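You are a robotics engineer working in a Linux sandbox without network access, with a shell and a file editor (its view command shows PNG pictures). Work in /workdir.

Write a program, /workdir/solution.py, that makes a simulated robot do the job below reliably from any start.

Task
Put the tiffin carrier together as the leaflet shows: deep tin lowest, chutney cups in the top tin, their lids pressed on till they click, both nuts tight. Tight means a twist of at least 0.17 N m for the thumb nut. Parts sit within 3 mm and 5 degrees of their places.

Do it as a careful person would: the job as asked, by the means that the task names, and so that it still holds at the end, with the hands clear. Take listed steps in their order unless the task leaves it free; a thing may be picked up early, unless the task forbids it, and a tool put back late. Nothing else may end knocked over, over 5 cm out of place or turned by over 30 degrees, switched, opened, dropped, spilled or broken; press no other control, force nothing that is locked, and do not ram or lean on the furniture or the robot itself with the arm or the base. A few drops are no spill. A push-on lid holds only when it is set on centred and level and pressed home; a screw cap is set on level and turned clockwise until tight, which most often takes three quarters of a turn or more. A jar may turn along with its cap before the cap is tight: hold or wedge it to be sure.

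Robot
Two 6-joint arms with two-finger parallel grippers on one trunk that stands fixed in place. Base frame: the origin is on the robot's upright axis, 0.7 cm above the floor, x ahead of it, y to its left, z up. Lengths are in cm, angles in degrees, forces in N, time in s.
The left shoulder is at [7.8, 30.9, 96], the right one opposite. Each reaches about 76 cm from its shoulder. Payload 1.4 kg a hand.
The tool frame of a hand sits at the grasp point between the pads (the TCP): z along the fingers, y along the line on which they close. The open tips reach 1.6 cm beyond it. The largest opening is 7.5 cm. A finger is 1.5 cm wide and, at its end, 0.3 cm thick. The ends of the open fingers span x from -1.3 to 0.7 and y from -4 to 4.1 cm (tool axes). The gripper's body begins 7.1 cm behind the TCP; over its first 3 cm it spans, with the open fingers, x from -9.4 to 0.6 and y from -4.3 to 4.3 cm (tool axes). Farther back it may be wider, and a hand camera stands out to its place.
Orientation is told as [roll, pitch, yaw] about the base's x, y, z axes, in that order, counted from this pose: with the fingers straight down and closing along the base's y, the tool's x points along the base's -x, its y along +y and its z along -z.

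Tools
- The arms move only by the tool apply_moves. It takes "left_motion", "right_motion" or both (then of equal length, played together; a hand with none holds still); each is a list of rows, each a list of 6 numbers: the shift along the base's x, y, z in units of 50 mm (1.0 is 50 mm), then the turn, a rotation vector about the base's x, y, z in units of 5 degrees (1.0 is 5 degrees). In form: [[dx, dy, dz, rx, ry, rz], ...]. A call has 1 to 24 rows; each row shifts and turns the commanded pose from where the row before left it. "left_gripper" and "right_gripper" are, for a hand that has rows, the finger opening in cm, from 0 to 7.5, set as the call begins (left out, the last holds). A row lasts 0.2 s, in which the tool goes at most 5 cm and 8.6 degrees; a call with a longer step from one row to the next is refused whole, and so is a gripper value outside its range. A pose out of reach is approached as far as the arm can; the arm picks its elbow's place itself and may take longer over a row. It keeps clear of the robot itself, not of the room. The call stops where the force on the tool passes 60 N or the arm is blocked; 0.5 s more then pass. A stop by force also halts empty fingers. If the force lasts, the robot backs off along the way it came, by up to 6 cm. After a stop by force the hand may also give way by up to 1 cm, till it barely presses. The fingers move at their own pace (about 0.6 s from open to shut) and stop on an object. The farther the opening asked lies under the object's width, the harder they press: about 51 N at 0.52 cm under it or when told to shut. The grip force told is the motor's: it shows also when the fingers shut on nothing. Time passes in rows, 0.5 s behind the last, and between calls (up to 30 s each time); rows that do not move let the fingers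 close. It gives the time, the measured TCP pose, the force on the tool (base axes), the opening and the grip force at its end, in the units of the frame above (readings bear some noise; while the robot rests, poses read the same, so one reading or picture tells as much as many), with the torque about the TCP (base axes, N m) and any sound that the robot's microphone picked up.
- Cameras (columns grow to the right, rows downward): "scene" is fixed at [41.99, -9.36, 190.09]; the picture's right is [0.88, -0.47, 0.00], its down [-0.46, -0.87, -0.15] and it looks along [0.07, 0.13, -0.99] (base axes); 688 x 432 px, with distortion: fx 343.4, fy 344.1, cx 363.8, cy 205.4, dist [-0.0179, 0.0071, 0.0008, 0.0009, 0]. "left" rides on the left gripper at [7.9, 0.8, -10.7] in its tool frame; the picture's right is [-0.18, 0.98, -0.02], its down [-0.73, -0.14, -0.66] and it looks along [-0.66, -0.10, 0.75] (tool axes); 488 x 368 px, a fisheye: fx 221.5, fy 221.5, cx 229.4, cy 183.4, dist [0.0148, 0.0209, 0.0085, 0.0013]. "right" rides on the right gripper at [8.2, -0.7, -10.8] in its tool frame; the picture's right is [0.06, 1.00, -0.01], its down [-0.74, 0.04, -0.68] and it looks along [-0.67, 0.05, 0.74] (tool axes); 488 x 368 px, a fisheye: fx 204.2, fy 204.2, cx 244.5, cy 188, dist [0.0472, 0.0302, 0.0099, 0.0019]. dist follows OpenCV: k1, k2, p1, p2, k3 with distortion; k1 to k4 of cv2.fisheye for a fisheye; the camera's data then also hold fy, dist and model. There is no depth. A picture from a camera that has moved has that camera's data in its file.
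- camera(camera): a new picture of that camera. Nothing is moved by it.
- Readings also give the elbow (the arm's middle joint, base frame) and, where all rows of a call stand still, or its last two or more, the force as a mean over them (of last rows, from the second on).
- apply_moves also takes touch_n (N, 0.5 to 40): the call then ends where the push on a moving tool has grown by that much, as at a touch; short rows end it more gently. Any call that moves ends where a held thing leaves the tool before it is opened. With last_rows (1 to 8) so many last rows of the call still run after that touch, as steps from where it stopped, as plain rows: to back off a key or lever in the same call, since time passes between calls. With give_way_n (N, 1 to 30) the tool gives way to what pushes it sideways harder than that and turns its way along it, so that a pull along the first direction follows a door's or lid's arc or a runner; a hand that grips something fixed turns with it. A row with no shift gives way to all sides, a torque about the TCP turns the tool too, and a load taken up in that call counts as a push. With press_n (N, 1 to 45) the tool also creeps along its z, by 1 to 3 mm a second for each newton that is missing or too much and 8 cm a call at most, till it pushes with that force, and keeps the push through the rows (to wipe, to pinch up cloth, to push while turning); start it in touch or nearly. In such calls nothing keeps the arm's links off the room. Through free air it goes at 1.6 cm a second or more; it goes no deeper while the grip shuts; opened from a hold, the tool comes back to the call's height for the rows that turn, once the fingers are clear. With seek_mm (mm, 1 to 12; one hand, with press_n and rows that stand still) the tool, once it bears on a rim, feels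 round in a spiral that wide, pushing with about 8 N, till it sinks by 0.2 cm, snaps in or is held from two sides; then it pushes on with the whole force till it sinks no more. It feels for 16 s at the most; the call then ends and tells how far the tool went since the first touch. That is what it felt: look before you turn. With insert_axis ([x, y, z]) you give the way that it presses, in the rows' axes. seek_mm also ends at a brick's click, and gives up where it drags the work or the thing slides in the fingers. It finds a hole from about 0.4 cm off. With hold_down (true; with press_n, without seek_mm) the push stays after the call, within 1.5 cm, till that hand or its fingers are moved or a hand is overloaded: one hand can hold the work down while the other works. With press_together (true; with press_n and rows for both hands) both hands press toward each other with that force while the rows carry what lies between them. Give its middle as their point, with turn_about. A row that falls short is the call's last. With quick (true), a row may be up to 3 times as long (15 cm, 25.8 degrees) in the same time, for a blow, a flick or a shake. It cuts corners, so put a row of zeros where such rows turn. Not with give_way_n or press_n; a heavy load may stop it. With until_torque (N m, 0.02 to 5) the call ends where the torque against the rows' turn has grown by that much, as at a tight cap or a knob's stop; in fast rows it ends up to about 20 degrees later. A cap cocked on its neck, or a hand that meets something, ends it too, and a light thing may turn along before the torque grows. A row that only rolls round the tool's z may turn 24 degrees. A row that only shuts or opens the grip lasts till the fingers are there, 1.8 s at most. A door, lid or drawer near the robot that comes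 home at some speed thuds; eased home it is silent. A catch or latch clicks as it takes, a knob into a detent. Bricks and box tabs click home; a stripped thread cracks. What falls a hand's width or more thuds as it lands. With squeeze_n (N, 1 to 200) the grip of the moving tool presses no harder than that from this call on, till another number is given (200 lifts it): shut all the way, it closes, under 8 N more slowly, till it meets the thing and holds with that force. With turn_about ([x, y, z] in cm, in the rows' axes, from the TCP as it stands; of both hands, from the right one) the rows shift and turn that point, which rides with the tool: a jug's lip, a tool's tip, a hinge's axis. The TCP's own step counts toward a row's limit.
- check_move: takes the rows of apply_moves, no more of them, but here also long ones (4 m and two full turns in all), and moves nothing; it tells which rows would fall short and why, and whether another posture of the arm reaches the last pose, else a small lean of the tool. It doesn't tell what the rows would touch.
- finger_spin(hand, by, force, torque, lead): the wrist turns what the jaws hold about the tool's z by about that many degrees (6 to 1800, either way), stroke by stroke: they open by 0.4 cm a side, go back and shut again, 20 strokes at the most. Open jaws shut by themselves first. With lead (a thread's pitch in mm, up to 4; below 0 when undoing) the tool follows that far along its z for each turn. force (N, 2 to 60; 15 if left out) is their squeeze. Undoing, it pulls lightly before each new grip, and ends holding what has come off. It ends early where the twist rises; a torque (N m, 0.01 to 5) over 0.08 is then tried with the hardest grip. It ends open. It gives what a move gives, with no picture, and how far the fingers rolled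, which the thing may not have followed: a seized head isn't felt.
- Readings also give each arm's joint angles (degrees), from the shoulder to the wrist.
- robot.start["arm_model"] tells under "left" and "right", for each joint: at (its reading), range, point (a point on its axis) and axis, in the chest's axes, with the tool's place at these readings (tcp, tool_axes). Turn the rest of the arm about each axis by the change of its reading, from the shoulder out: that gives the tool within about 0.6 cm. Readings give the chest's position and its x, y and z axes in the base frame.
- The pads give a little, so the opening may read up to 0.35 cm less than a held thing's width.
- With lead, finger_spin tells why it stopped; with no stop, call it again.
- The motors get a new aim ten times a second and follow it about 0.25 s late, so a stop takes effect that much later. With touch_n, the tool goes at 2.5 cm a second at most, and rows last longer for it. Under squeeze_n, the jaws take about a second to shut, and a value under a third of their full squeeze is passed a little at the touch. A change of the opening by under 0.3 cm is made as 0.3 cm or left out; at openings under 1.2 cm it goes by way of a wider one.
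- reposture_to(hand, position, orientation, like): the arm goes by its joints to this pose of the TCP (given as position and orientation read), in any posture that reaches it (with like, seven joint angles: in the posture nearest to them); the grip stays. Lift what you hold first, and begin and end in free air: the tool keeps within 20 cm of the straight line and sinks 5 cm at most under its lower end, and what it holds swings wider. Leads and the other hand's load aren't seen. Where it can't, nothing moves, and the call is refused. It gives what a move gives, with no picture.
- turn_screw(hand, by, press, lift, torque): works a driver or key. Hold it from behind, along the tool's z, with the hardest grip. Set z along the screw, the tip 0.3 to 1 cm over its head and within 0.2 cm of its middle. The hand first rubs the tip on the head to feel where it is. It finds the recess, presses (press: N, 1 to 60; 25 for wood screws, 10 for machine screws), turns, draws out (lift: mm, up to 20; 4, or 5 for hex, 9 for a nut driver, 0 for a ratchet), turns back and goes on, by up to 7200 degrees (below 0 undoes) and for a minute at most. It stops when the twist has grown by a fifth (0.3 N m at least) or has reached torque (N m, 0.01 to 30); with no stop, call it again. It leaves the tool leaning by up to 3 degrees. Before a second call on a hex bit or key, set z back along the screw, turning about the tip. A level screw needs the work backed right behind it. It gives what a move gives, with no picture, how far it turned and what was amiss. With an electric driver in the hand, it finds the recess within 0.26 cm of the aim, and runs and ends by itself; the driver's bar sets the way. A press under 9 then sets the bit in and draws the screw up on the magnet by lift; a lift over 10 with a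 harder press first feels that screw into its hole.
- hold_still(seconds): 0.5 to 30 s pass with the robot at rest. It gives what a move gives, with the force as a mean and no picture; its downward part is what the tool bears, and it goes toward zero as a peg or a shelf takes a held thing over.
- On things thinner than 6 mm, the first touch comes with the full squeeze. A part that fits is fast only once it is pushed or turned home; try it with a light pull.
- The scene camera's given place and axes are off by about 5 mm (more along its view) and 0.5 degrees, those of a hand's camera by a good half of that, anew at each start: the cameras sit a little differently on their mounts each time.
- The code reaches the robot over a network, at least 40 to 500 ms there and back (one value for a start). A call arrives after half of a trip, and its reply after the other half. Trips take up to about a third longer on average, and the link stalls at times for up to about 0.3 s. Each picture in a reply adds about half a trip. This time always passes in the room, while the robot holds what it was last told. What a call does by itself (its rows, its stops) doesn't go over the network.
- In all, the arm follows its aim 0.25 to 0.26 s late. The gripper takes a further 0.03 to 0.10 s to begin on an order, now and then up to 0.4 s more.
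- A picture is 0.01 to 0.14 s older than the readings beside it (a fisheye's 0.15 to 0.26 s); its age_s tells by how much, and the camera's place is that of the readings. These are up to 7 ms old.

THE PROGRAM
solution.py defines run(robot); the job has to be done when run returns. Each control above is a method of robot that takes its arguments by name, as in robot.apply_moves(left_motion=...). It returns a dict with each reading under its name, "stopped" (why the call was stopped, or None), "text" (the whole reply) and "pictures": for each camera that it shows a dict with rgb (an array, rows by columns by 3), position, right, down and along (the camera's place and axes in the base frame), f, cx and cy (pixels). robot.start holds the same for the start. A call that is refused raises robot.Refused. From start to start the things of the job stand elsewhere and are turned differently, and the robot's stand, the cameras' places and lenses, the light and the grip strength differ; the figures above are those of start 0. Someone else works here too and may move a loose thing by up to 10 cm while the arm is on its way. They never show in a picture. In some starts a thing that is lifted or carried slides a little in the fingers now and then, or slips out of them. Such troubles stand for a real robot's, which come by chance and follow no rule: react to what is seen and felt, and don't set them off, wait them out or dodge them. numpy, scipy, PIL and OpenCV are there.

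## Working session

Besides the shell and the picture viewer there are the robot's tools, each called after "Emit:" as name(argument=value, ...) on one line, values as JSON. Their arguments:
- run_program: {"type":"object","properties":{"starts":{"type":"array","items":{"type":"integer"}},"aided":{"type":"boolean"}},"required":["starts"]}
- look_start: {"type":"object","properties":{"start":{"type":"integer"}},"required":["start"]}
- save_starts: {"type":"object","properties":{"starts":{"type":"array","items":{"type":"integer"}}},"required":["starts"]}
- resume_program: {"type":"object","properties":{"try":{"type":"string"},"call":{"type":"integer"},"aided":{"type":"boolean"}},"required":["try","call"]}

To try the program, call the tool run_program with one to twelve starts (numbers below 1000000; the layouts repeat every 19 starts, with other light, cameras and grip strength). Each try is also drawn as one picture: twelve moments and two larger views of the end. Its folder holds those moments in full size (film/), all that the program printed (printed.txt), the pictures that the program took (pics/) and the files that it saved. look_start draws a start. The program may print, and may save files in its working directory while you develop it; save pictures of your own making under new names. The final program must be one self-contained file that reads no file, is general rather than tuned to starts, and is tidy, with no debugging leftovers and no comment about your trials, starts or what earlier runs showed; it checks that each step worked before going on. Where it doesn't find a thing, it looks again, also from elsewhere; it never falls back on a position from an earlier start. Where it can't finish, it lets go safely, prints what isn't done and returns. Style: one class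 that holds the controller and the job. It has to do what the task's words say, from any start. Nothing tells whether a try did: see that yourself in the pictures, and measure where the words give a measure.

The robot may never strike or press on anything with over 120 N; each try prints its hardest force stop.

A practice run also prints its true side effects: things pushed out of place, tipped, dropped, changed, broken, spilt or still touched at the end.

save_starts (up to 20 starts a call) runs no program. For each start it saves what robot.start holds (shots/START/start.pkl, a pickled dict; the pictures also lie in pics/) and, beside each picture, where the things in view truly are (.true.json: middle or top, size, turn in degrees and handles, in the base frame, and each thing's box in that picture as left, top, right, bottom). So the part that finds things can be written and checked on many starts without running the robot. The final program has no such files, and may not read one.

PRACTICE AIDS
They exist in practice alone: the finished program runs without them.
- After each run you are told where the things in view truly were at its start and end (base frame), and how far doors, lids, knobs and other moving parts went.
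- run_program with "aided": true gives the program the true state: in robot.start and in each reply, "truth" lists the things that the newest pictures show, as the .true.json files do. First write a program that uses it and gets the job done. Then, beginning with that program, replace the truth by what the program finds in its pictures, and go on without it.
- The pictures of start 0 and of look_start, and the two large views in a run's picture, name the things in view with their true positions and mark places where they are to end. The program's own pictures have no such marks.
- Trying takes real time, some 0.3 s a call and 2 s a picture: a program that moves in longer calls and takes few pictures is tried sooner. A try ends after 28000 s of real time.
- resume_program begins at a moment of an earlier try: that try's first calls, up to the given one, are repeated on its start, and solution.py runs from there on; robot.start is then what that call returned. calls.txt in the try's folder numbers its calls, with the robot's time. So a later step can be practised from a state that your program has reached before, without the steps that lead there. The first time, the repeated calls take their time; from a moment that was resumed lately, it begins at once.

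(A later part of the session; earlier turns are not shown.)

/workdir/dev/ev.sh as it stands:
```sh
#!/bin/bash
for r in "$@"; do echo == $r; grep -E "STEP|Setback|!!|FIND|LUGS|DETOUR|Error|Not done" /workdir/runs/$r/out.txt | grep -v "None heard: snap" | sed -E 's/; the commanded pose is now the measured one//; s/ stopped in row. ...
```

```bash
cd /workdir/dev; bash ev.sh 039_start148 2>&1 | tail -30; echo ------; bash ev.sh 039_start153 2>&1 | tail -60
```

```text
== 039_start148
[984] STEP 12 thread ['tiffin lid'] t=1160
[1083]  !! stopped in row 7 (left hand): the held thing left the tool stopped in row 7 (left hand): the held t
Setback: stopped in row 7 (left hand): the held thing left the tool
------
== 039_start153
[826] STEP 10 close_cup [1] t=820
[853]  !!
Setback: stopped in row 13 (right hand): the held thing left the tool
[987] STEP 11 close_cup [0] t=998
      6 Setback: the cup lid does not go into its place
Setback: a cup lid does not click
Setback: the cup lid does not go into its place
```

```bash
cd /workdir; wc -l src/*.py; cat src/h_handle.py
```

```text
   191 src/a_math.py
   280 src/b_shapes.py
   177 src/c_vision.py
   395 src/d_estimate.py
   268 src/e_motion.py
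    69 src/f_grasp.py
   251 src/g_survey.py
   347 src/h_handle.py
    47 src/i_press.py
   145 src/j_screw.py
   111 src/k_job.py
     4 src/z_run.py
  2285 total
    # ------------------------------------------------------------ picking up and putting down

    def rest_level(self, part):
        """Takes a part on even ground to be level if it seems nearly so; one at a board's edge may lean."""
        place = self.where(part)
        even = np.ptp(self.ground(arc(place[:3, 3], RADIUS[part.kind] + 0.4, 0.5)[0])) == 0
        if slant(place) < (2.5 if RADIUS[part.kind] > 5 else 16 * even):
            self.loosen(part, spreads(0, 0, slant(place), 0))
            self.assume(part, None, level(place[:3, 3], bearing(place[:3, 0])), spreads(9, 9, 0.3, 90))

    def sight(self, part, arm):
        """Looks for a part under the hand, and tells the outcome as `follow` does."""
        views, before = self.look([arm], but=part), self.snapshot()
        share = self.follow(part, views, STIRRED if RADIUS[part.kind] > 5 else TUMBLED)
        if part.kind == 'nut' and slant(self.where(part)) > TOPPLED and share is not None:
            found = self.snapshot()
            self.restore(before)  # from afar, its two ends are easily mixed up
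            part.local = part.local @ pose(2 * FALLEN[part.kind].middle * UP, FINGERS_DOWN)
            reversed_share = self.follow(part, views, TUMBLED) or 0
            if reversed_share > share + 0.05:
                return reversed_share
            self.restore(found)
        return share

    def approach(self, part, plan):
        """Brings a hand over a part. Tells whether the plan still holds for what it sees there."""
        place = self.where(part)
        self.park(self.other(plan.arm))
        self.set_fingers(plan.arm, plan.grasp.opening)
        self.travel(plan.arm, shifted(place @ plan.grasp.tool, 6 * way_out(place @ plan.grasp.tool)))
        if not self.sight(part, plan.arm):
            self.find_again(part, plan.arm)
            return False
        return norm(gap(place, self.where(part)) * [1, 1, 1, 8, 8, 8]) < 1.2

    def pick(self, part, plan):
        """Takes up the part under the hand, and finds how it sits in the fingers. Tells whether the plan still held."""
        arm, place, part.width = plan.arm, self.where(part), plan.grasp.width

        def sink(height, within):
            tool = self.where(part) @ plan.grasp.tool
            arm.way_back = 4 * way_out(tool)
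            return self.lower(arm, shifted(tool, height * way_out(tool)), 0, [FINGERTIP], within, way=way_out(tool))

        sink(3, 0.5)
        if self.sight(part, arm) == 0:
            self.draw_back(arm)
            self.find_again(part, arm)
            return False
        self.rest_level(part)
        cost = self.ease(arm, self.where(part) @ plan.grasp.tool, plan.grasp.opening, self.obstacles([part]), 3, 0.2)
        if cost == math.inf or norm(gap(place, self.where(part))[3:]) > 25 * DEG:
            self.draw_back(arm)
            return False
        if sink(1.2, 0.25) < -0.45 or sink(0, 0.15) < -0.45:
            raise Trouble(f'the fingers do not get down around the {part.kind}')
        self.set_fingers(arm, 0, squeeze_n=GRIPS[part.kind][1])
        if not self.grips(arm, part):
            raise Trouble(f'the fingers missed the {part.kind}')
        self.attach(part, arm)
        arm.load, arm.way_back, part.seat, part.askew = part, 4 * UP, None, False
        self.draw_back(arm)
        self.loosen(part, spreads(0.07, 0.07, 2, 3) * [1, 3, 1, 1, 1, 1], inverse(part.local) @ pose(UP))
        self.follow(part, self.look([arm]), TUMBLED)
        return True

    def grips(self, arm, part):
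        return abs(arm.width - part.width) < min(0.75 * part.width, 0.25 + 0.1 * part.width)

    def holding_pose(self, arm, place, above=0.0):
        """The tool's pose that puts the load at or above a place."""
        return shifted(place @ inverse(arm.load.local), above * UP)

    def choose_goal(self, arm, goals, rise, caution=0.1):
        """The goal that suits the load best as it now sits in the fingers."""
        obstacles = self.obstacles([arm.load])
        costs = [self.ease(arm, self.holding_pose(arm, goal), arm.width + RELEASE, obstacles, rise, caution) for goal in goals]
        return goals[np.argmin(costs)] if min(costs) < math.inf else None

    def release(self, arm, parent):
        """Lets go of the load where it rests, and draws the fingers up from it."""
        part = arm.load
        self.relax(arm)
        self.attach(part, parent)
        arm.load, arm.way_back = None, 3.5 * way_out(self.where(arm))
        self.loosen(part, spreads(0.12, 0.25, 1.5, 1))
        self.set_fingers(arm, max(1.3, arm.width + RELEASE))
        self.draw_back(arm)

    def evenness(self):
        """How far each cell is from a board's edge."""
        flat = (np.abs(self.wood) > 0.4) & (cv2.morphologyEx(np.sign(self.wood), cv2.MORPH_GRADIENT, np.ones((3, 3))) == 0)
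        return CELL * cv2.distanceTransform(flat.astype(np.uint8), cv2.DIST_L2, 5)

    def free_places(self, part, wanted, shun=()):
        """Even spots with room for a part, those closest to all the wanted points first."""
        radius, carrier = RADIUS[part.kind], self.where(self.frame)[:3, 3]
        free = (self.evenness() > min(5.0, radius + 0.7)) & (self.inland > radius + 2) & (self.inland < 38 - radius)
        free &= norm((GRID - carrier)[..., :2]) < 48
        for other in self.parts:
            if other.parent is None and other is not part:
                free &= norm((GRID - self.where(other)[:3, 3])[..., :2]) > min(6.5, radius) + RADIUS[other.kind] + 1.5
        for centre in shun:
            free &= norm((GRID - centre)[..., :2]) > radius + 13
        cost, places = np.max([norm((GRID - point)[..., :2]) for point in wanted], 0), []
        while free.any() and len(places) < 40:
            spot = GRID[free][cost[free].argmin()]
            places.append(spot + self.ground(spot) * UP)
            free &= norm(GRID - spot) > 3
        return places

    def put_aside(self, arm, wanted, shun=()):
        """Puts the load down on a free spot: upright if that can be done, else as it sits in the fingers."""
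        anyhow = pose(1.5 * UP, (hand_pose(UP, 0, 20) @ arm.load.local)[:3, :3])
        for rest, place in itertools.product((np.eye(4), anyhow), self.free_places(arm.load, wanted, shun)):
            goal = self.choose_goal(arm, [each @ rest for each in all_round(place)], 4, 1.0)
            if goal is not None:
                return self.set_down(arm, goal)
        raise Trouble(f'there is no room to put the {arm.load.kind} down')

    def set_down(self, arm, place):
        """Puts the load on the table or on a board."""
        part = arm.load
        self.travel(arm, self.holding_pose(arm, place, 4))
        self.follow(part, self.look([arm]), TUMBLED)
        self.lower(arm, self.holding_pose(arm, place), 1.5, [part.local[:3, 3]], 0.3)
        self.release(arm, None)
        self.sight(part, arm)

    def plan_stopover(self, part, goals, rise):
        """A plan that takes a part to a spot from which some hand can take it to one of the goals."""
        plans = []
        for place in self.free_places(part, [arm.foot for arm in self.arms]):
            onward = RADIUS[part.kind] > 5 or self.choose_grasp(part, level(place), goals, rise)
            plan = onward and self.choose_grasp(part, self.where(part), all_round(place), 4)
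            onward = plan and self.choose_grasp(part, plan.goal, goals, rise)
            if onward:
                plan.cost += onward.cost
                plans.append(plan)
            if len(plans) == 3:
                break
        return min(plans, key=lambda plan: plan.cost, default=None)

    def fetch(self, parts, seats, rise):
        """Gets one of the parts into a hand that can take it to one of the seats, by way of the table
        if no single grasp will do. Returns that arm and that seat."""
        for _ in range(8):
            for part in parts:
                self.stand_up(part)
                self.rest_level(part)
            goals = [self.where(self.frame) @ seat for seat in seats]
            plans = [self.choose_grasp(part, self.where(part), goals, rise) for part in parts]
            direct = any(plans)
            if not direct:
                plans = [self.plan_stopover(part, goals, rise) for part in parts]
            if not any(plans):
                raise Trouble(f'no hand can take the {parts[0].kind} to its place')
            plan = min(filter(None, plans), key=lambda plan: plan.cost)
            if self.approach(plan.part, plan) and self.pick(plan.part, plan):
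                goal = self.choose_goal(plan.arm, goals if direct else all_round(plan.goal[:3, 3]), rise if direct else 4)
                if goal is None:
                    self.put_aside(plan.arm, [self.where(plan.part)[:3, 3]])
                elif direct:
                    return plan.arm, seats[[each is goal for each in goals].index(True)]
                else:
                    self.set_down(plan.arm, plan.goal if RADIUS[plan.part.kind] > 5 else goal)
        raise Trouble(f'the {parts[0].kind} cannot be got hold of')

    def relocate(self, part, choices, tries=4):
        """Moves a part to the first of the choices that a hand can take it to. Each is a list of poses.
        Tells whether that got done, or returns None if there is no such choice."""
        for _ in range(tries):
            self.rest_level(part)
            plan = next(filter(None, (self.choose_grasp(part, self.where(part), goals, 4) for goals in choices)), None)
            if plan is None:
                return None
            if self.approach(part, plan) and self.pick(part, plan):
                self.set_down(plan.arm, plan.goal)
                return True
        return False

    def stand_up(self, part):
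        """Stands a part up if it lies on its side. It is let go still leaning a little, and drops onto its base.
        Where no hand can turn it that far, it is first laid down another way round."""
        for _ in range(6):
            lying, fallen = self.where(part), FALLEN.get(part.kind)
            if slant(lying) < TOPPLED or not fallen:
                return
            leaning = pose(rotation=turn(fallen.lean * DEG * unit(np.cross(lying[2, :3], UP))))
            places = self.free_places(part, [min((arm.foot for arm in self.arms), key=lambda foot: norm(foot - lying[:3, 3]))])[:12]
            choices = [[goal @ leaning for goal in all_round(place)] for place in places]
            if self.relocate(part, choices, 1) is None:
                stops = [stop @ pose(fallen.height * UP, lying[:3, :3]) for place in places[:3] for stop in all_round(place, 30)]
                self.relocate(part, [[stop for stop in stops if self.choose_grasp(part, stop, sum(choices[:3], []), 4)]], 1)
        raise Trouble(f'the {part.kind} cannot be stood up')

    # ------------------------------------------------------------ fitting parts on

    def check_carrier(self, views):
        for part in self.family(self.frame)[1:]:
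            self.loosen(part, np.sqrt(np.maximum(0, PLAY ** 2 - self.covariance[part.ids, part.ids])))
        if not self.follow(self.frame, views, SLID):
            raise Trouble('the carrier is not where it was')

    def check_both(self, arm):
        """Looks at the load and at the carrier with both hands' cameras."""
        views = self.look([arm, self.other(arm)])
        if not self.grips(arm, arm.load) or self.follow(arm.load, views, TUMBLED) == 0:
            raise Trouble(f'the {arm.load.kind} has slipped in the {arm.name} hand')
        self.check_carrier(views)

    def nearest(self, kind, place):
        """The part of this kind on the carrier that is closest to a place in the frame's axes."""
        return min((part for part in self.family(self.frame) if part.kind == kind),
                   key=lambda part: norm(part.local[:3, 3] - place))

    def seat_of(self, part):
        """Where a part belongs on the carrier. A cup's lid goes wherever its cup stands."""
        seat = part.seat
        if part.kind == 'cup lid':
            seat = pose(carry(self.nearest('cup', seat[:3, 3]).local, self.scale * CAP.rest * UP), seat[:3, :3])
        return self.where(self.frame) @ seat

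    def seat_error(self, part):
        """How far the part's worst point is from its seat: sideways and upward."""
        marks = self.scale * MARKS[part.kind]
        errors = carry(inverse(self.seat_of(part)) @ self.where(part), marks) - marks
        return norm(errors[:, :2]).max(), errors[:, 2].max()

    def feel_rod(self, arm, start, spots, side):
        """Taps a rod's tip with the held nut, just beside its hole. Tells how much higher that is than it seems."""
        self.lower(arm, start @ pose([0, side * (NUT.hole + NUT.boss) / 2, 0]), 1.5, spots, 0.1, guided=-9)
        self.relax(arm)
        across, up = self.seat_error(arm.load)
        self.glide(arm, shifted(self.where(arm), 1.9 * UP), 0.5)
        return max(-0.1, up - NUT.drop) if 0.3 < across < 0.72 else 0.0

    def insert(self, arm, entry, hover):
        """Lowers the load to its seat on the carrier, through the opening that it meets `entry` above the seat.
        Wherever it stays caught on the way it is lifted, looked at again and tried anew."""
        part, watcher = arm.load, self.other(arm)
        threaded = RADIUS[part.kind] > 5
        # Far down on the rods, a tin finds the rest of its way by itself.
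        most_across, most_up = ENTERED.get(part.kind, (0.8, np.clip(entry - 1.6, 0.35, 1.2)))

        def above(height, offset=np.eye(4)):
            return self.holding_pose(arm, self.seat_of(part) @ offset, height)

        def spots():
            return carry(part.local, self.scale * MARKS[part.kind])

        self.travel(arm, above(hover))
        catch = entry
        for attempt in range(6 if threaded else 8):
            if attempt % 3 == 0:
                spot = min(carry(above(entry), spots()), key=lambda spot: norm(spot - watcher.foot))
                self.watch(watcher, spot + (0 if threaded else HEIGHT[part.kind] + 0.7) * UP,
                           [above(hover), above(entry), above(0)], (0, 45, -45)[attempt // 3])
                self.check_both(arm)
            if catch == entry:
                self.aim_anew(arm)
                self.lower(arm, above(entry + 1.1), 0, spots(), 0.2)
                self.check_both(arm)
            # A nut drops onto its rod by less than the pictures can tell, so that is felt.
            bias = self.feel_rod(arm, above(0.9), spots(), (-1) ** attempt) if part.kind == 'nut' else 0
            offset = level(0.09 * math.sqrt(max(0, attempt - 1)) * heading(137.5 * attempt), (0, 0, 2, -2)[attempt % 4])
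            if self.lower(arm, above(catch + bias, offset), min(2.4, catch + 0.15), spots(), 0.07, shakes=SHAKES) > 2.3:
                self.lower(arm, above(0), 0.15, spots(), 0.3, guided=entry, shakes=SHAKES[1:2])
            self.relax(arm)
            perched = part.kind == 'nut' and self.seat_error(part)[1] - bias > NUT.drop - 0.08
            views = self.look(self.arms)
            self.check_carrier(views)
            if part.kind != 'cup':  # deep in the tin, it hardly shows
                self.follow(part, views, STIRRED if threaded else STIRRED[:2])
            across, up = self.seat_error(part)
            if part.fast or across < most_across and up < most_up and not perched:
                return
            catch = up if across < 0.4 and up < entry - 0.9 else entry
            lift = 1.0 if catch < entry else 2.8 if part.kind == 'cup' else 1.7
            self.glide(arm, shifted(self.where(arm), (catch + bias + lift - up) * UP), 0.5)
            if part.kind == 'nut' and across < most_across and self.seat_error(part)[1] - bias < 0.75:
                return  # its thread holds it
        raise Trouble(f'the {part.kind} does not go into its place')

    def judge_seat(self, part, views):
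        """Tells whether the pictures show a part in its seat on the carrier, or returns None if they do not show it."""
        most_across, least_up, most_up, most_lean = SEATED.get(part.kind, (0.4, -0.5, 0.35, 8))
        before = self.snapshot()
        for slacks in (TUMBLED, STIRRED[:2], STIRRED[:1]):
            if self.follow(part, views, slacks) == 0:
                break
            across, up = self.seat_error(part)
            if up > least_up:
                return across < most_across and up < most_up and slant(part.local) < most_lean
            self.restore(before)  # it cannot be below its seat, so the search has strayed
        return None

    def seated(self, part, views):
        """Tells whether a part is in its seat on the carrier. If it seems not to be, it gets a closer look."""
        before = self.snapshot()
        if self.judge_seat(part, views):
            return True
        if RADIUS[part.kind] < 5:
            self.restore(before)
        verdict = self.judge_seat(part, self.look_at(part, 45))
        if verdict is None:
            self.forget(part)
            raise Trouble(f'the {part.kind} is not to be seen on the carrier')
        return verdict

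    def mount(self, kind, seats, entry, hover):
        """Sets a part of this kind into one of the seats, which differ only in their yaw. Returns that part."""
        parts = [part for part in self.kit if part.kind == kind]
        there = [part for part in parts if part.parent is self.frame and norm(part.seat[:3, 3] - seats[0][:3, 3]) < 1.5]
        if there and (there[0].fast or there[0].turned):
            return there[0]
        self.free_hands()
        if there and self.seated(there[0], self.look_at(there[0])) and not there[0].askew:
            return there[0]
        arm, seat = self.fetch(there or [part for part in parts if part.parent is None], seats, max(3, hover - 0.7))
        part = arm.load
        part.seat, part.fast, part.turned = seat, False, 0.0
        self.closing = part if kind == 'cup lid' else None
        try:
            self.insert(arm, entry, hover)
        except Trouble:
            # A part that has gone in is let go there, since pulling it out might upset the carrier.
            across, up = self.seat_error(part)
            if across > 0.8 or up > entry - 0.3:
                raise
        self.release(arm, self.frame)
        self.glide(arm, self.within_reach(arm, shifted(self.where(arm), 3 * UP), 0.5), 1.5)
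        views = self.look(self.arms)
        self.check_carrier(views)
        if not self.seated(part, views):
            raise Trouble(f'the {kind} does not sit right')
        return part

    def look_at(self, part, side=0):
        """A close picture of a part on the carrier."""
        top = carry(self.where(part), HEIGHT[part.kind] * UP)
        arm = min(self.arms, key=lambda arm: norm(top - arm.foot))
        self.clear_hands()
        self.watch(arm, top, side=side * arm.mirror)
        views = self.look([arm])
        self.check_carrier(views)
        return views
```

```bash
cd /workdir; cat src/d_estimate.py
```

```text
def spreads(across, up, lean, yaw):
    """Standard deviations of a twist, from cm and degrees."""
    return np.array([across, across, up, lean * DEG, lean * DEG, yaw * DEG])


DRIFT = spreads(0.05, 0.05, 0.12, 0.1)
# How far a part may have moved since it was last seen, from little to much.
SLID = [spreads(0.03, 0, 0, 0.2), spreads(0.3, 0, 0, 2.5), spreads(1.2, 0, 0, 8)]
PLAY = spreads(0.06, 0.04, 0.2, 0.4)  # of the parts on the carrier
STIRRED = [spreads(0.03, 0.03, 0.3, 0.2), spreads(0.2, 0.2, 2, 2), spreads(0.6, 0.6, 7, 6)]
TUMBLED = STIRRED + [spreads(0.6, 0.6, 16, 10)]
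# Until it is known what a picture shows, no single fit is trusted more than this.
ROUGH = np.diag(np.r_[spreads(0.2, 0.3, 2.5, 2), 0.02] ** 2)

WORK_LEVEL = 74.0  # where the search for the table top begins
BOARD = 0.8  # thickness of the boards on the table
REACH = 76.0
HANDY = np.array([43.0, -5.0, 0.0])  # where the carrier is best worked on
# Where the left hand looks at the table from: x, y, azimuth and tilt. The right hand mirrors it.
OUTLOOKS = ((35, 42, 20, 5), (50, 44, 15, 20), (56, 26, -5, 20), (49, 6, -25, 15), (38, 12, -15, 5))
CELL = 0.25
GRID = np.stack(np.meshgrid(np.arange(18, 86, CELL), np.arange(-68, 72, CELL), 0, indexing='ij'), -1)[:, :, 0]


def on_grid(layer, points):
    return lookup(layer, ((points - GRID[0, 0]) / CELL)[..., 1::-1])


def redness(image):
    return (image[..., 0] - image[..., 1]) / (image[..., 0] + image[..., 1] + 20)


def likeness(flat, edges, yaws):
    """For each cell of a picture laid flat, how well level edges fit around it, at the best of the yaws."""
    along_y, along_x = (cv2.Sobel(flat, cv2.CV_32F, *order) / 8 for order in ((1, 0), (0, 1)))
    field = np.sum((along_x + 1j * along_y) ** 2, -1) / (np.sum(along_x ** 2 + along_y ** 2, -1) + 80)
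    half, scores = int(norm(edges.points[:, :2]).max() / CELL) + 3, []
    for yaw in yaws:
        rotation, kernel = turn(UP * yaw * DEG), np.zeros((2 * half + 1, 2 * half + 1), np.complex64)
        cells = np.rint(edges.points @ rotation.T / CELL).astype(int) + half
        np.add.at(kernel, (cells[:, 0], cells[:, 1]), -(edges.tangents @ rotation.T @ [1, 1j, 0]) ** 2 / len(cells))
        scores.append(sum(cv2.filter2D(part(field).astype(np.float32), -1, part(kernel)) for part in (np.real, np.imag)))
    return np.max(scores, 0)


class Trouble(Exception):
    """A step went wrong."""


class TiffinAssembler:
    """The robot's controller, its knowledge of the table, and the job."""

    def __init__(self, robot):
        self.robot = robot
        self.mean, self.covariance = np.zeros(0), np.zeros((0, 0))
        self.size = self.unknowns([0.03])
        self.scene_error = self.unknowns(spreads(0.5, 0.8, 0.5, 0.5))
        self.left, self.right = self.arms = [self.make_arm(name, robot.start) for name in ('left', 'right')]
        self.kit = [Record(key=key, kind=kind, parent=None, local=np.eye(4), ids=self.unknowns(np.zeros(6)),
                           seat=None, dim=False, askew=False, fast=False, turned=0.0) for key, kind in enumerate(KIT)]
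        self.parts = []  # those of the kit whose place is known
        self.frame = self.kit[0]
        self.rested = True
        self.setbacks = 0  # in the present step
        self.backdrop = None  # the scene camera's view of the table without the parts
        self.closing = None  # the cup lid that a click would come from
        self.table = WORK_LEVEL
        self.wood = np.zeros(GRID.shape[:2])  # 1 on a board, -1 on the bare table
        self.inland = np.full(GRID.shape[:2], 9.0)  # how far each cell is from the table's edge

    def make_arm(self, name, start):
        model, chest = start['arm_model'][name], np.array(start['chest position'])
        turning = [0, 1, 3, 4, 5, 6]
        arm = Record(name=name, kind='arm', turning=turning, load=None, opening=start[name + '_width'],
                     at=np.array(model['at'])[turning], limits=np.array(model['range'])[turning],
                     points=np.array(model['point'])[turning] + chest, axes=unit(np.array(model['axis'])[turning]),
                     tool_at=pose(model['tcp'] + chest, Rotation.from_matrix(np.transpose(model['tool_axes'])).as_matrix()),
                     joint_error=self.unknowns(ERROR_SPREADS), foot_error=self.unknowns(spreads(0.9, 0.4, 0.5, 0.5)),
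                     tool_error=self.unknowns(spreads(0.1, 0.1, 0.25, 0.25)), drift=self.unknowns(DRIFT),
                     mount_error=self.unknowns(spreads(0.2, 0.25, 0.3, 0.3)))
        measure_links(arm)
        arm.angles = arm.at
        self.read_arm(arm, start)
        arm.aim, arm.astray, arm.travelled, arm.way_back = arm.reading, False, False, None
        arm.mount = inverse(arm.reading) @ open_view(start['pictures'][name]).given
        arm.surfaces = {}
        return arm

    def other(self, arm):
        return self.right if arm is self.left else self.left

    # ------------------------------------------------------------ the estimate

    def unknowns(self, deviations):
        known = len(self.mean)
        ids = known + np.arange(len(deviations))
        self.mean = np.pad(self.mean, (0, len(ids)))
        self.covariance = np.pad(self.covariance, (0, len(ids)))
        self.covariance[ids, ids] = np.square(deviations)
        return ids

    @property
    def scale(self):
        return 1 + self.mean[self.size[0]]

    def true_tool(self, arm, angles, reading):
        """Where the tool truly is at these readings, and how its twist depends on the unknowns."""
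        nominal, points, axes = forward(arm, angles)
        terms = error_terms(angles, nominal, points, axes)
        bent = forward(arm, angles + terms @ self.mean[arm.joint_error])[0]
        foot = pose(arm.shoulder)
        tool = (foot @ nudge(self.mean[arm.foot_error]) @ inverse(foot) @ bent @ inverse(nominal) @ reading
                @ nudge(self.mean[arm.tool_error] + self.mean[arm.drift]))
        slope = np.zeros((6, len(self.mean)))
        slope[:, arm.joint_error] = np.vstack([np.cross(points, axes).T, axes.T]) @ terms * DEG
        slope[:, arm.foot_error] = adjoint(foot)
        slope[:, arm.tool_error] = slope[:, arm.drift] = adjoint(tool)
        return tool, slope

    def locate(self, thing):
        """The pose of an arm's tool or of a part, and how its twist depends on the unknowns."""
        if thing is None:
            return np.eye(4), np.zeros((6, len(self.mean)))
        if thing.kind == 'arm':
            return self.true_tool(thing, thing.angles, thing.reading)
        frame, slope = self.locate(thing.parent)
        frame = frame @ thing.local
        slope[:, thing.ids] = adjoint(frame)
        return frame, slope

    def where(self, thing):
        if thing is None or thing.kind == 'arm':
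            return self.locate(thing)[0]
        return self.where(thing.parent) @ thing.local

    def locate_camera(self, view):
        if view.arm is None:
            frame, slope, ids = view.given, np.zeros((6, len(self.mean))), self.scene_error
        else:
            frame, slope = self.true_tool(view.arm, view.angles, view.reading)
            frame, ids = frame @ view.arm.mount, view.arm.mount_error
        frame = frame @ nudge(self.mean[ids])
        slope[:, ids] = adjoint(frame)
        return frame, slope

    def doubt(self, part, against=None):
        """The covariance of a part's twist, in its own axes, against another thing."""
        frame, slope = self.locate(part)
        slope = adjoint(inverse(frame)) @ (slope - self.locate(against)[1])
        return slope @ self.covariance @ slope.T

    def family(self, part):
        """A part and all that rides on it."""
        return [each for each in self.kit if each is part or each.parent is part]

    def forget(self, part):
        self.parts = [each for each in self.parts if each not in self.family(part)]
        self.attach(part, None)

    def put(self, part, parent, local, deviations):
        """Forgets what was known of a part's pose and starts from this one."""
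        part.parent, part.local = parent, local
        self.covariance[part.ids] = 0
        self.covariance[:, part.ids] = 0
        self.loosen(part, deviations)

    def loosen(self, part, deviations, pivot=np.eye(4)):
        """Allows for a part having moved, by a twist about a pivot that is given in its own axes."""
        ways = adjoint(pivot) * deviations
        self.covariance[np.ix_(part.ids, part.ids)] += ways @ ways.T

    def attach(self, part, parent):
        """From now on the part rides with this parent."""
        (frame, slope), (holder, holder_slope) = self.locate(part), self.locate(parent)
        change = np.eye(len(self.mean))
        change[part.ids] = adjoint(inverse(frame)) @ (slope - holder_slope)
        self.covariance = change @ self.covariance @ change.T
        part.parent, part.local = parent, inverse(holder) @ frame

    def snapshot(self):
        return self.mean.copy(), self.covariance.copy(), [part.local for part in self.kit]

    def restore(self, snapshot):
        self.mean, self.covariance = snapshot[0].copy(), snapshot[1].copy()
        for part, local in zip(self.kit, snapshot[2]):
            part.local = local

    def absorb(self, slope, noise, information, evidence):
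        """Takes in evidence on the quantities slope @ unknowns + noise."""
        link = self.covariance @ slope.T
        gain = link @ np.linalg.inv(np.eye(len(slope)) + information @ (slope @ link + noise))
        self.mean = self.mean + gain @ evidence
        covariance = self.covariance - gain @ information @ link.T
        self.covariance = (covariance + covariance.T) / 2
        for part in self.kit:
            part.local = part.local @ nudge(self.mean[part.ids])
            self.mean[part.ids] = 0

    def assume(self, part, against, wanted, deviations):
        """Takes in that a part has this pose against another thing, within the deviations."""
        (frame, slope), (holder, holder_slope) = self.locate(part), self.locate(against)
        off = inverse(frame) @ holder @ wanted
        information = np.diag(1 / np.square(deviations))
        self.absorb(adjoint(inverse(frame)) @ (slope - holder_slope), 0, information,
                    information @ np.r_[off[:3, 3], turn_vector(off[:3, :3])])

    # ------------------------------------------------------------ looking

    def take_picture(self, arm=None):
        """A picture from an arm's camera or from the scene camera, with the robot's own depth in it."""
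        if not self.rested:
            self.send(self.left, [], rest=1)
        name = arm.name if arm else 'scene'
        view = open_view(self.robot.camera(camera=name)['pictures'][name])
        view.arm = arm
        if arm:
            arm.reading = view.given @ inverse(arm.mount)
            view.angles, view.reading = arm.angles, arm.reading
        self.mask_robot(view)
        return view

    def mask_robot(self, view):
        to_camera = inverse(self.locate_camera(view)[0])
        view.depth = np.full(view.lit.shape, np.inf)
        for arm in self.arms:
            blocks = [carry(self.where(arm), block_surface(block, 2.0)) for block in hand_blocks(arm.width, arm.mount)]
            if arm is view.arm:
                blocks = blocks[:-2]
            else:
                joints = forward(arm, arm.angles)[1]
                corners = 4.2 * np.array(list(itertools.product((1, -1), repeat=3)))
                blocks += [np.vstack([joints[a] + corners, joints[b] + corners]) for a, b in ((1, 2), (2, 3), (3, 4))]
            for block in blocks:
                points, mask = carry(to_camera, block), np.zeros(view.lit.shape, np.uint8)
                cover(view, mask, points)
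                mask = cv2.dilate(mask, np.ones((5, 5))) > 0
                view.depth[mask] = np.minimum(view.depth[mask], norm(points).min())

    def fit_fingers(self, view):
        """Finds how the camera sits on the hand."""
        (tool, slope), (camera, camera_slope) = self.locate(view.arm), self.locate_camera(view)
        frame = inverse(camera) @ tool
        slope = np.vstack([adjoint(inverse(tool)) @ (slope - camera_slope), np.zeros(len(self.mean))])
        edges = bundle(finger_outline(view.arm.width, inverse(frame)[:3, 3]))
        noise = np.diag(np.r_[spreads(0.04, 0.04, 0.1, 0.1), 0] ** 2)
        view.clear = view.lit
        found = fit(view, frame, 1.0, lambda _: edges, slope @ self.covariance @ slope.T + noise)
        if found.share > 0.45:
            self.absorb(slope, noise, found.information, found.evidence)

    def visible_edges(self, view, part, change=np.zeros(6), dull=False):
        """The edges of a part that nothing hides in a picture, after a change of its pose."""
        camera, place = self.locate_camera(view)[0], self.where(part) @ nudge(change)
        frame = inverse(camera) @ place
        eye = inverse(frame)[:3, 3] / self.scale
        view.clear = view.lit & (view.depth > norm(frame[:3, 3]) + 2)
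        edges = bundle(outline(part.kind, eye, np.clip(3 * norm(eye) / view.focal[0], 0.15, 0.6), dull))
        edges = subset(edges, lookup(view.clear, project(view, carry(frame, self.scale * edges.points))))
        # The edges of a cup's ring and of its lid are easily taken for its own.
        ringed = part.kind == 'cup' and part.parent is self.frame
        points, keep = carry(place, self.scale * edges.points), edges.points[:, 2] >= 0.6 * ringed
        for other in self.parts:
            to_other = inverse(self.where(other))
            eye = carry(to_other, camera[:3, 3])
            if norm(eye) < norm(frame[:3, 3]) + 20:
                tubes = SOLIDS[other.kind] + (ringed and other.kind == 'cup lid') * np.array([0, 0, 0, 0.4, -0.3, 0])
                keep &= ~hidden(carry(to_other, points) / self.scale, eye / self.scale, tubes)
        return subset(edges, keep)

    def match(self, view, part):
        """Fits a part's outline in a picture, without changing the estimate."""
        (frame, slope), (camera, camera_slope) = self.locate(part), self.locate_camera(view)
        slope = np.vstack([adjoint(inverse(frame)) @ (slope - camera_slope), np.eye(len(self.mean))[self.size]])
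        frame = inverse(camera) @ frame
        distance, yaw = norm(frame[:3, 3]), 0.05
        if part.kind in LUGGED:  # from low down, a lug tells its place poorly
            yaw = 0.25 * distance / max(1.5, inverse(frame)[2, 3] - MARKS[part.kind][0, 2])
        noise = np.diag(np.r_[spreads(0.001 * distance, 0.001 * distance, 0.1, yaw), 0.003] ** 2)
        visible, prior = partial(self.visible_edges, view, part), slope @ self.covariance @ slope.T + noise
        found = fit(view, frame, self.scale, visible, prior)
        if found and found.share < 0.45 and part.kind == 'cup' and part.parent is not self.frame:
            dull = fit(view, frame, self.scale, partial(visible, dull=True), prior)
            if dull and 0.8 * dull.share > found.share:
                found, dull.share = dull, 0.8 * dull.share
        if found:
            found.slope, found.noise = slope, noise
        return found

    def seek(self, part, views, slack):
        """Moves a part, within the slack, to where its outline meets the most edges in all the pictures at once."""
        ways = np.diag(slack)
        if part.parent in self.arms:  # it mostly slides along the pads, or swings about the line between them
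            ways = np.hstack([adjoint(inverse(part.local) @ pose(UP)) * slack * [1, 0.2, 1, 0.2, 1, 0.3], ways[:, 5:] / 2])
        for share in (1.0, 0.1):
            outlines = []
            for view in views:
                edges, frame = self.visible_edges(view, part), inverse(self.locate_camera(view)[0]) @ self.where(part)
                if len(edges.points) > 12:
                    outlines.append(probes(view, *trace(view, frame, self.scale, edges), edges, 80))
            if outlines:
                part.local = part.local @ nudge(search(outlines, np.pad(share * ways @ ways.T, (0, 1))))

    def find_lugs(self, part, views):
        """Turns a round part about its axis if its lugs show much better elsewhere."""
        yaws = np.arange(-95, 85).reshape(-1, 10)
        hits, counts = np.zeros(yaws.shape), np.full(yaws.shape, 30)
        for view, row in itertools.product(views, range(len(yaws))):
            changes = np.outer(yaws[row], spreads(0, 0, 0, 1))
            edges = self.visible_edges(view, part, changes[5])
            edges = subset(edges, edges.ends)
            if len(edges.points) > 5:
                frame = inverse(self.locate_camera(view)[0]) @ self.where(part) @ nudge(changes[5])
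                hits[row] += edge_hits(probes(view, *trace(view, frame, self.scale, edges), edges, 200), changes - changes[5])
                counts[row] += len(edges.points)
        scores = hits / counts
        if scores.max() > max(0.03, scores[abs(yaws) < 3].max()) + 0.06:
            part.local = part.local @ level([0, 0, 0], yaws.flat[scores.argmax()])
            self.loosen(part, spreads(0.05, 0.05, 0.3, 2))
            self.study(views, [part])

    def study(self, views, parts, distrust=0):
        """Improves the estimate by the parts' outlines. Tells what share of them the pictures bore out,
        and how much of them there was to be seen."""
        borne, weight = 0.0, 10.0
        for view in views:
            eye = self.locate_camera(view)[0][:3, 3]
            for part in sorted(parts, key=lambda part: norm(self.where(part)[:3, 3] - eye) / RADIUS[part.kind]):
                found = self.match(view, part)
                if found:
                    if found.weight > 15 and found.share > 0.32 and found.surprise < 30:
                        self.absorb(found.slope, found.noise + distrust, found.information, found.evidence)
                    borne += found.weight * found.share / (1 + (found.surprise / 35) ** 2)
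                    weight += found.weight
        return borne / weight, weight - 10

    def crowded(self, part):
        """Tells whether a part seems to be where another one is: any other on the table, one of its kind on the carrier."""
        for other in self.parts:
            if other is not part and other.parent is part.parent and (part.parent is None or other.kind == part.kind):
                apart = RADIUS[part.kind] + RADIUS[other.kind]
                if norm((part.local - other.local)[:2, 3]) < (0.7 * apart if apart < 5 else 1.5):
                    return True
        return False

    def follow(self, part, views, slacks):
        """Finds a part that may have moved, with all that rides on it. The least of the slacks that explains
        the pictures counts. Returns the share of its outline that was found, 0 if it is gone, or None if it is out of sight."""
        before = best = self.snapshot()
        family, best_share, best_rank, best_weight = self.family(part), 0.0, None, 0.0
        for rank, slack in enumerate(slacks):
            self.restore(before)
            if rank > 1:
                self.seek(part, views, slack)
            self.loosen(part, slacks[min(rank, 1)])
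            share, weight = self.study(views, family)
            if weight < 20 and rank == 0:
                return None
            # The wider the search and the shorter the outline, the more of it meets some edge by chance.
            chance = 0.265 - 0.005 * len(family) + (part.parent not in self.arms) * 10 * min(rank, 2) / (weight + 40)
            shrunk = max(1.0, (rank > 1) * best_weight / (weight + 1)) ** 0.4
            needed = max(chance * (0.6 if part.dim else 1), 1.03 * shrunk * best_share + 5 / (weight + 1))
            if share > needed and not (rank and self.crowded(part)):
                best, best_share, best_rank, best_weight = self.snapshot(), share, rank, weight
            if best_share > (0.64 if rank else 0.72) or rank == 1 and best_rank == 0 and best_share > 0.5:
                break
        self.restore(best)
        if best_share and part.kind in LUGGED:
            self.find_lugs(part, views)
        return best_share

    def tie_in(self, view, parts):
        """Corrects an arm by its picture of parts at rest. In a new posture it may be much farther off than reckoned."""
        before, best, best_share = self.snapshot(), None, -1
        for factor in (0, 4, 12):
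            self.restore(before)
            self.covariance[view.arm.drift, view.arm.drift] += (factor * DRIFT) ** 2
            share, weight = self.study([view], parts)
            if share > 1.1 * best_share + 0.02 + 5 / (weight + 10):
                best, best_share = self.snapshot(), max(share, 0.2)
            if best_share > 0.56:
                break
        self.restore(best)

    def look(self, arms, but=None):
        """Pictures from the arms' cameras, tied in by the parts that no hand has touched."""
        views = [self.take_picture(arm) for arm in arms]
        resting = [part for part in self.parts if part.parent not in self.arms and part is not but]
        for view in views:
            if view.arm.travelled:
                self.tie_in(view, resting)
                self.mask_robot(view)
            else:
                self.study([view], [part for part in resting if part not in self.family(self.frame)])
            view.arm.travelled = False
        return views
```

```bash
cd /workdir; cat src/k_job.py src/i_press.py; grep -n "STEP" runs/039_start148/out.txt | cut -c1-100
```

```text
    # ------------------------------------------------------------ the job

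    def place_frame(self):
        """Stands the frame near the robot and square to it, where the arms press hardest and have most room to turn."""
        even = self.evenness() * (self.wood < 0)
        free = (even > 6.8) & (self.inland > 9.5) & (self.inland < 30)
        for side in (SPAN, -SPAN):
            free &= on_grid(even, GRID + [0, side, 0]) > 2.2
        for part in self.kit[1:]:
            if RADIUS[part.kind] > 5:
                free &= norm((GRID - self.where(part)[:3, 3])[..., :2]) > 17
        here = self.where(self.frame)[:3, 3] * [1, 1, 0]
        spot = min([here, *GRID[free]], key=lambda spot: norm((spot - HANDY) * [1, 0.4, 0]))
        if norm(spot - here) < 3:
            return
        for part in self.kit[1:]:
            if RADIUS[part.kind] < 5 and norm((self.where(part)[:3, 3] - spot)[:2]) < 13.5:
                places = self.free_places(part, [spot + [4, -14, 0]], [spot, here])
                if not self.relocate(part, [all_round(place) for place in places]):
                    return
        self.relocate(self.frame, [[level(spot + self.table * UP, bearing(spot) + side) for side in (90, -90)]])
        place = self.where(self.frame)
        self.assume(self.frame, None, level([*place[:2, 3], self.table], bearing(place[:3, 0])), spreads(9, 0.15, 0.15, 90))

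    def thread(self, kind):
        """Lowers a tin, the tiffin's lid or the handle over the rods."""
        seats = all_round(self.scale * STACK[kind] * UP, 180)
        if kind == 'top tin':  # one ring for a cup goes toward the robot
            seats = [min(seats, key=lambda seat: carry(self.where(self.frame) @ seat, seat_places()[2])[0])]
        free = HEIGHT['frame'] - STACK[kind]
        self.mount(kind, seats, self.scale * (free - MARKS[kind][0, 2] + 0.2), self.scale * free + 2.2)

    def cup_place(self, index):
        tin = self.kit[KIT.index('top tin')]
        return carry(tin.local, self.scale * (seat_places()[index] + TIN.floor * UP))

    def put_cup(self, index):
        self.mount('cup', all_round(self.cup_place(index)), 0.55, 6.3)

    def close_cup(self, index):
        place = self.nearest('cup', self.cup_place(index)).local[:3, 3] + self.scale * CAP.rest * UP
        lid = self.mount('cup lid', all_round(place, 7.5), 0.62, 3.9)
        if not lid.fast:
            self.press(lid)
        if not lid.fast:
            lid.askew = True
            raise Trouble('a cup lid does not click')

    def fasten(self, arm, turns=math.inf):
        """Screws down the nut on an arm's side, after setting it on its rod if it is not there yet."""
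        if self.setbacks and all(nut.parent is None for nut in self.kit[-2:]):
            self.thread('handle')
        self.screw(arm, self.mount('nut', all_round(self.rod(arm, NUT.rest)), 0.6, 2.5), turns)

    def inspect(self):
        """Makes sure that the handle lies over both rods, under both nuts."""
        self.free_hands()
        for nut in self.kit[-2:]:
            views = self.look_at(nut)
            for part in (self.kit[KIT.index('handle')], nut):
                if not self.seated(part, views):
                    raise Trouble(f'the {part.kind} does not sit right')

    def free_hands(self):
        """Lets go of all that the hands hold on to but do not carry."""
        for arm in self.arms:
            if arm.load and not self.grips(arm, arm.load):
                self.forget(arm.load)
                arm.load = None
            if arm.way_back is not None and not arm.load:
                self.let_go(arm)

    def empty_hands(self):
        """Gets both hands free, and puts down what they carry."""
        self.free_hands()
        for arm in self.arms:
            if arm.load:
                self.draw_back(arm)
                self.park(self.other(arm))
                self.put_aside(arm, [self.where(arm.load)[:3, 3], arm.foot + [30, 0, 0]])
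        self.clear_hands()

    def attempt(self, step):
        """Does a step, and after a mishap sorts things out and tries again. Tells whether it got done."""
        for count in range(8):
            self.setbacks = count
            try:
                if count:
                    self.empty_hands()
                    self.survey()
                step()
                return True
            except (Trouble, self.robot.Refused) as trouble:
                print(f'Setback: {trouble}')
        return False

    def assemble(self):
        steps = [('finding the parts', self.survey), ('placing the frame', self.place_frame)]
        steps += [(kind, partial(self.thread, kind)) for kind in TINS]
        steps += [(f'cup {3 - index}', partial(self.put_cup, index)) for index in (2, 1, 0)]
        steps += [(f'lid of cup {3 - index}', partial(self.close_cup, index)) for index in (2, 1, 0)]
        steps += [(kind, partial(self.thread, kind)) for kind in ('tiffin lid', 'handle')]
        # A nut that is driven home alone levers the handle up, so the first one is only run down.
        steps += [('left nut', partial(self.fasten, self.left, FREE_TURNS)), ('right nut', partial(self.fasten, self.right))]
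        steps += [(f'tightening the {arm.name} nut', partial(self.fasten, arm)) for arm in self.arms]
        steps += [('the last check', self.inspect)]
        while steps and self.attempt(steps[0][1]):
            steps.pop(0)
        self.attempt(self.empty_hands)
        print('Not done: ' + ', '.join(name for name, _ in steps) if steps else 'The tiffin carrier is put together.')

    # ------------------------------------------------------------ pressing the cups' lids on

    def plan_press(self, lid):
        """The arm, and its tool's pose on the lid, that press hardest for a given lead of the command."""
        top, obstacles = carry(self.where(lid), self.scale * HEIGHT[lid.kind] * UP), self.obstacles([lid])
        best = Record(cost=math.inf)
        for arm, aside, tilt in itertools.product(self.arms, range(-45, 46, 15), range(0, 55, 3)):
            tool = hand_pose(top, bearing(top - arm.foot) + aside, tilt)
            tool = tool @ pose([-min(FINGER_BACK, 0.1 + tilt / 15), 0, -FINGERTIP[2]])
            cost = 0.3 * self.ease(arm, tool, 0, obstacles, 1)
            if cost < best.cost:
                cost += strain(lead(arm, joint_angles(arm, tool)[0], -30 * UP, top)) * 8
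                if cost < best.cost:
                    best = Record(cost=cost, arm=arm, tool=shifted(tool, -self.where(lid)[:3, 3]))
        if best.cost == math.inf:
            raise Trouble('no hand reaches a cup lid to press it')
        return best.arm, best.tool

    def press(self, lid):
        """Presses a lid with shut fingertips, ever harder, until it clicks or the arm can do no more."""
        arm, offset = self.plan_press(lid)

        def above(height):
            return shifted(offset, self.where(lid)[:3, 3] + height * UP)

        self.park(self.other(arm))
        self.set_fingers(arm, 0, squeeze_n=200)
        hover = self.within_reach(arm, above(3), 4)
        self.travel(arm, hover)
        self.closing, arm.way_back = lid, (hover - above(-1))[:3, 3]
        self.check_carrier(self.look([arm]))
        self.lower(arm, above(0.2), 0.25, [FINGERTIP], 0.15)
        base, angles, aims = arm.reading, arm.angles, []
        try:
            for force in np.arange(2.5, 53, 2.5):
                aim = advanced(base, lead(arm, angles, -force * UP, carry(base, FINGERTIP)))
                slid = norm((carry(arm.reading, FINGERTIP) - carry(base, FINGERTIP))[:2])
                if lid.fast or strain(gap(arm.reading, aim)) > 1.1 or slid > 1.5:
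                    break
                aims.append(aim)
                self.send(arm, [aim], 1.0)
            self.send(arm, aims[::-1] + [base], 2.5)
        except Trouble:  # the jolt of a stiff lid going home stops the arm
            self.relax(arm)
        self.draw_back(arm)
        self.loosen(lid, spreads(0.05, 0.15, 1, 0))
1:[0] STEP 1 survey [] t=0
17:[37] STEP 2 place_frame [] t=78
41:[144] STEP 3 thread ['deep tin'] t=196
68:[241] STEP 4 thread ['shallow tin'] t=300
95:[332] STEP 5 thread ['top tin'] t=396
123:[424] STEP 6 put_cup [2] t=495
150:[497] STEP 7 put_cup [1] t=576
187:[617] STEP 8 put_cup [0] t=712
212:[691] STEP 9 close_cup [2] t=799
244:[786] STEP 10 close_cup [1] t=914
276:[883] STEP 11 close_cup [0] t=1032
306:[984] STEP 12 thread ['tiffin lid'] t=1160
377:[1202] STEP 13 thread ['handle'] t=1437
403:[1272] STEP 14 fasten ['left', 4.0] t=1514
484:[1529] STEP 15 fasten ['right'] t=1904
575:[1895] STEP 16 fasten ['left'] t=2446
602:[2030] STEP 17 fasten ['right'] t=2628
617:[2091] STEP 18 inspect [] t=2711
637:[2108] STEP 19 empty_hands [] t=2753
```

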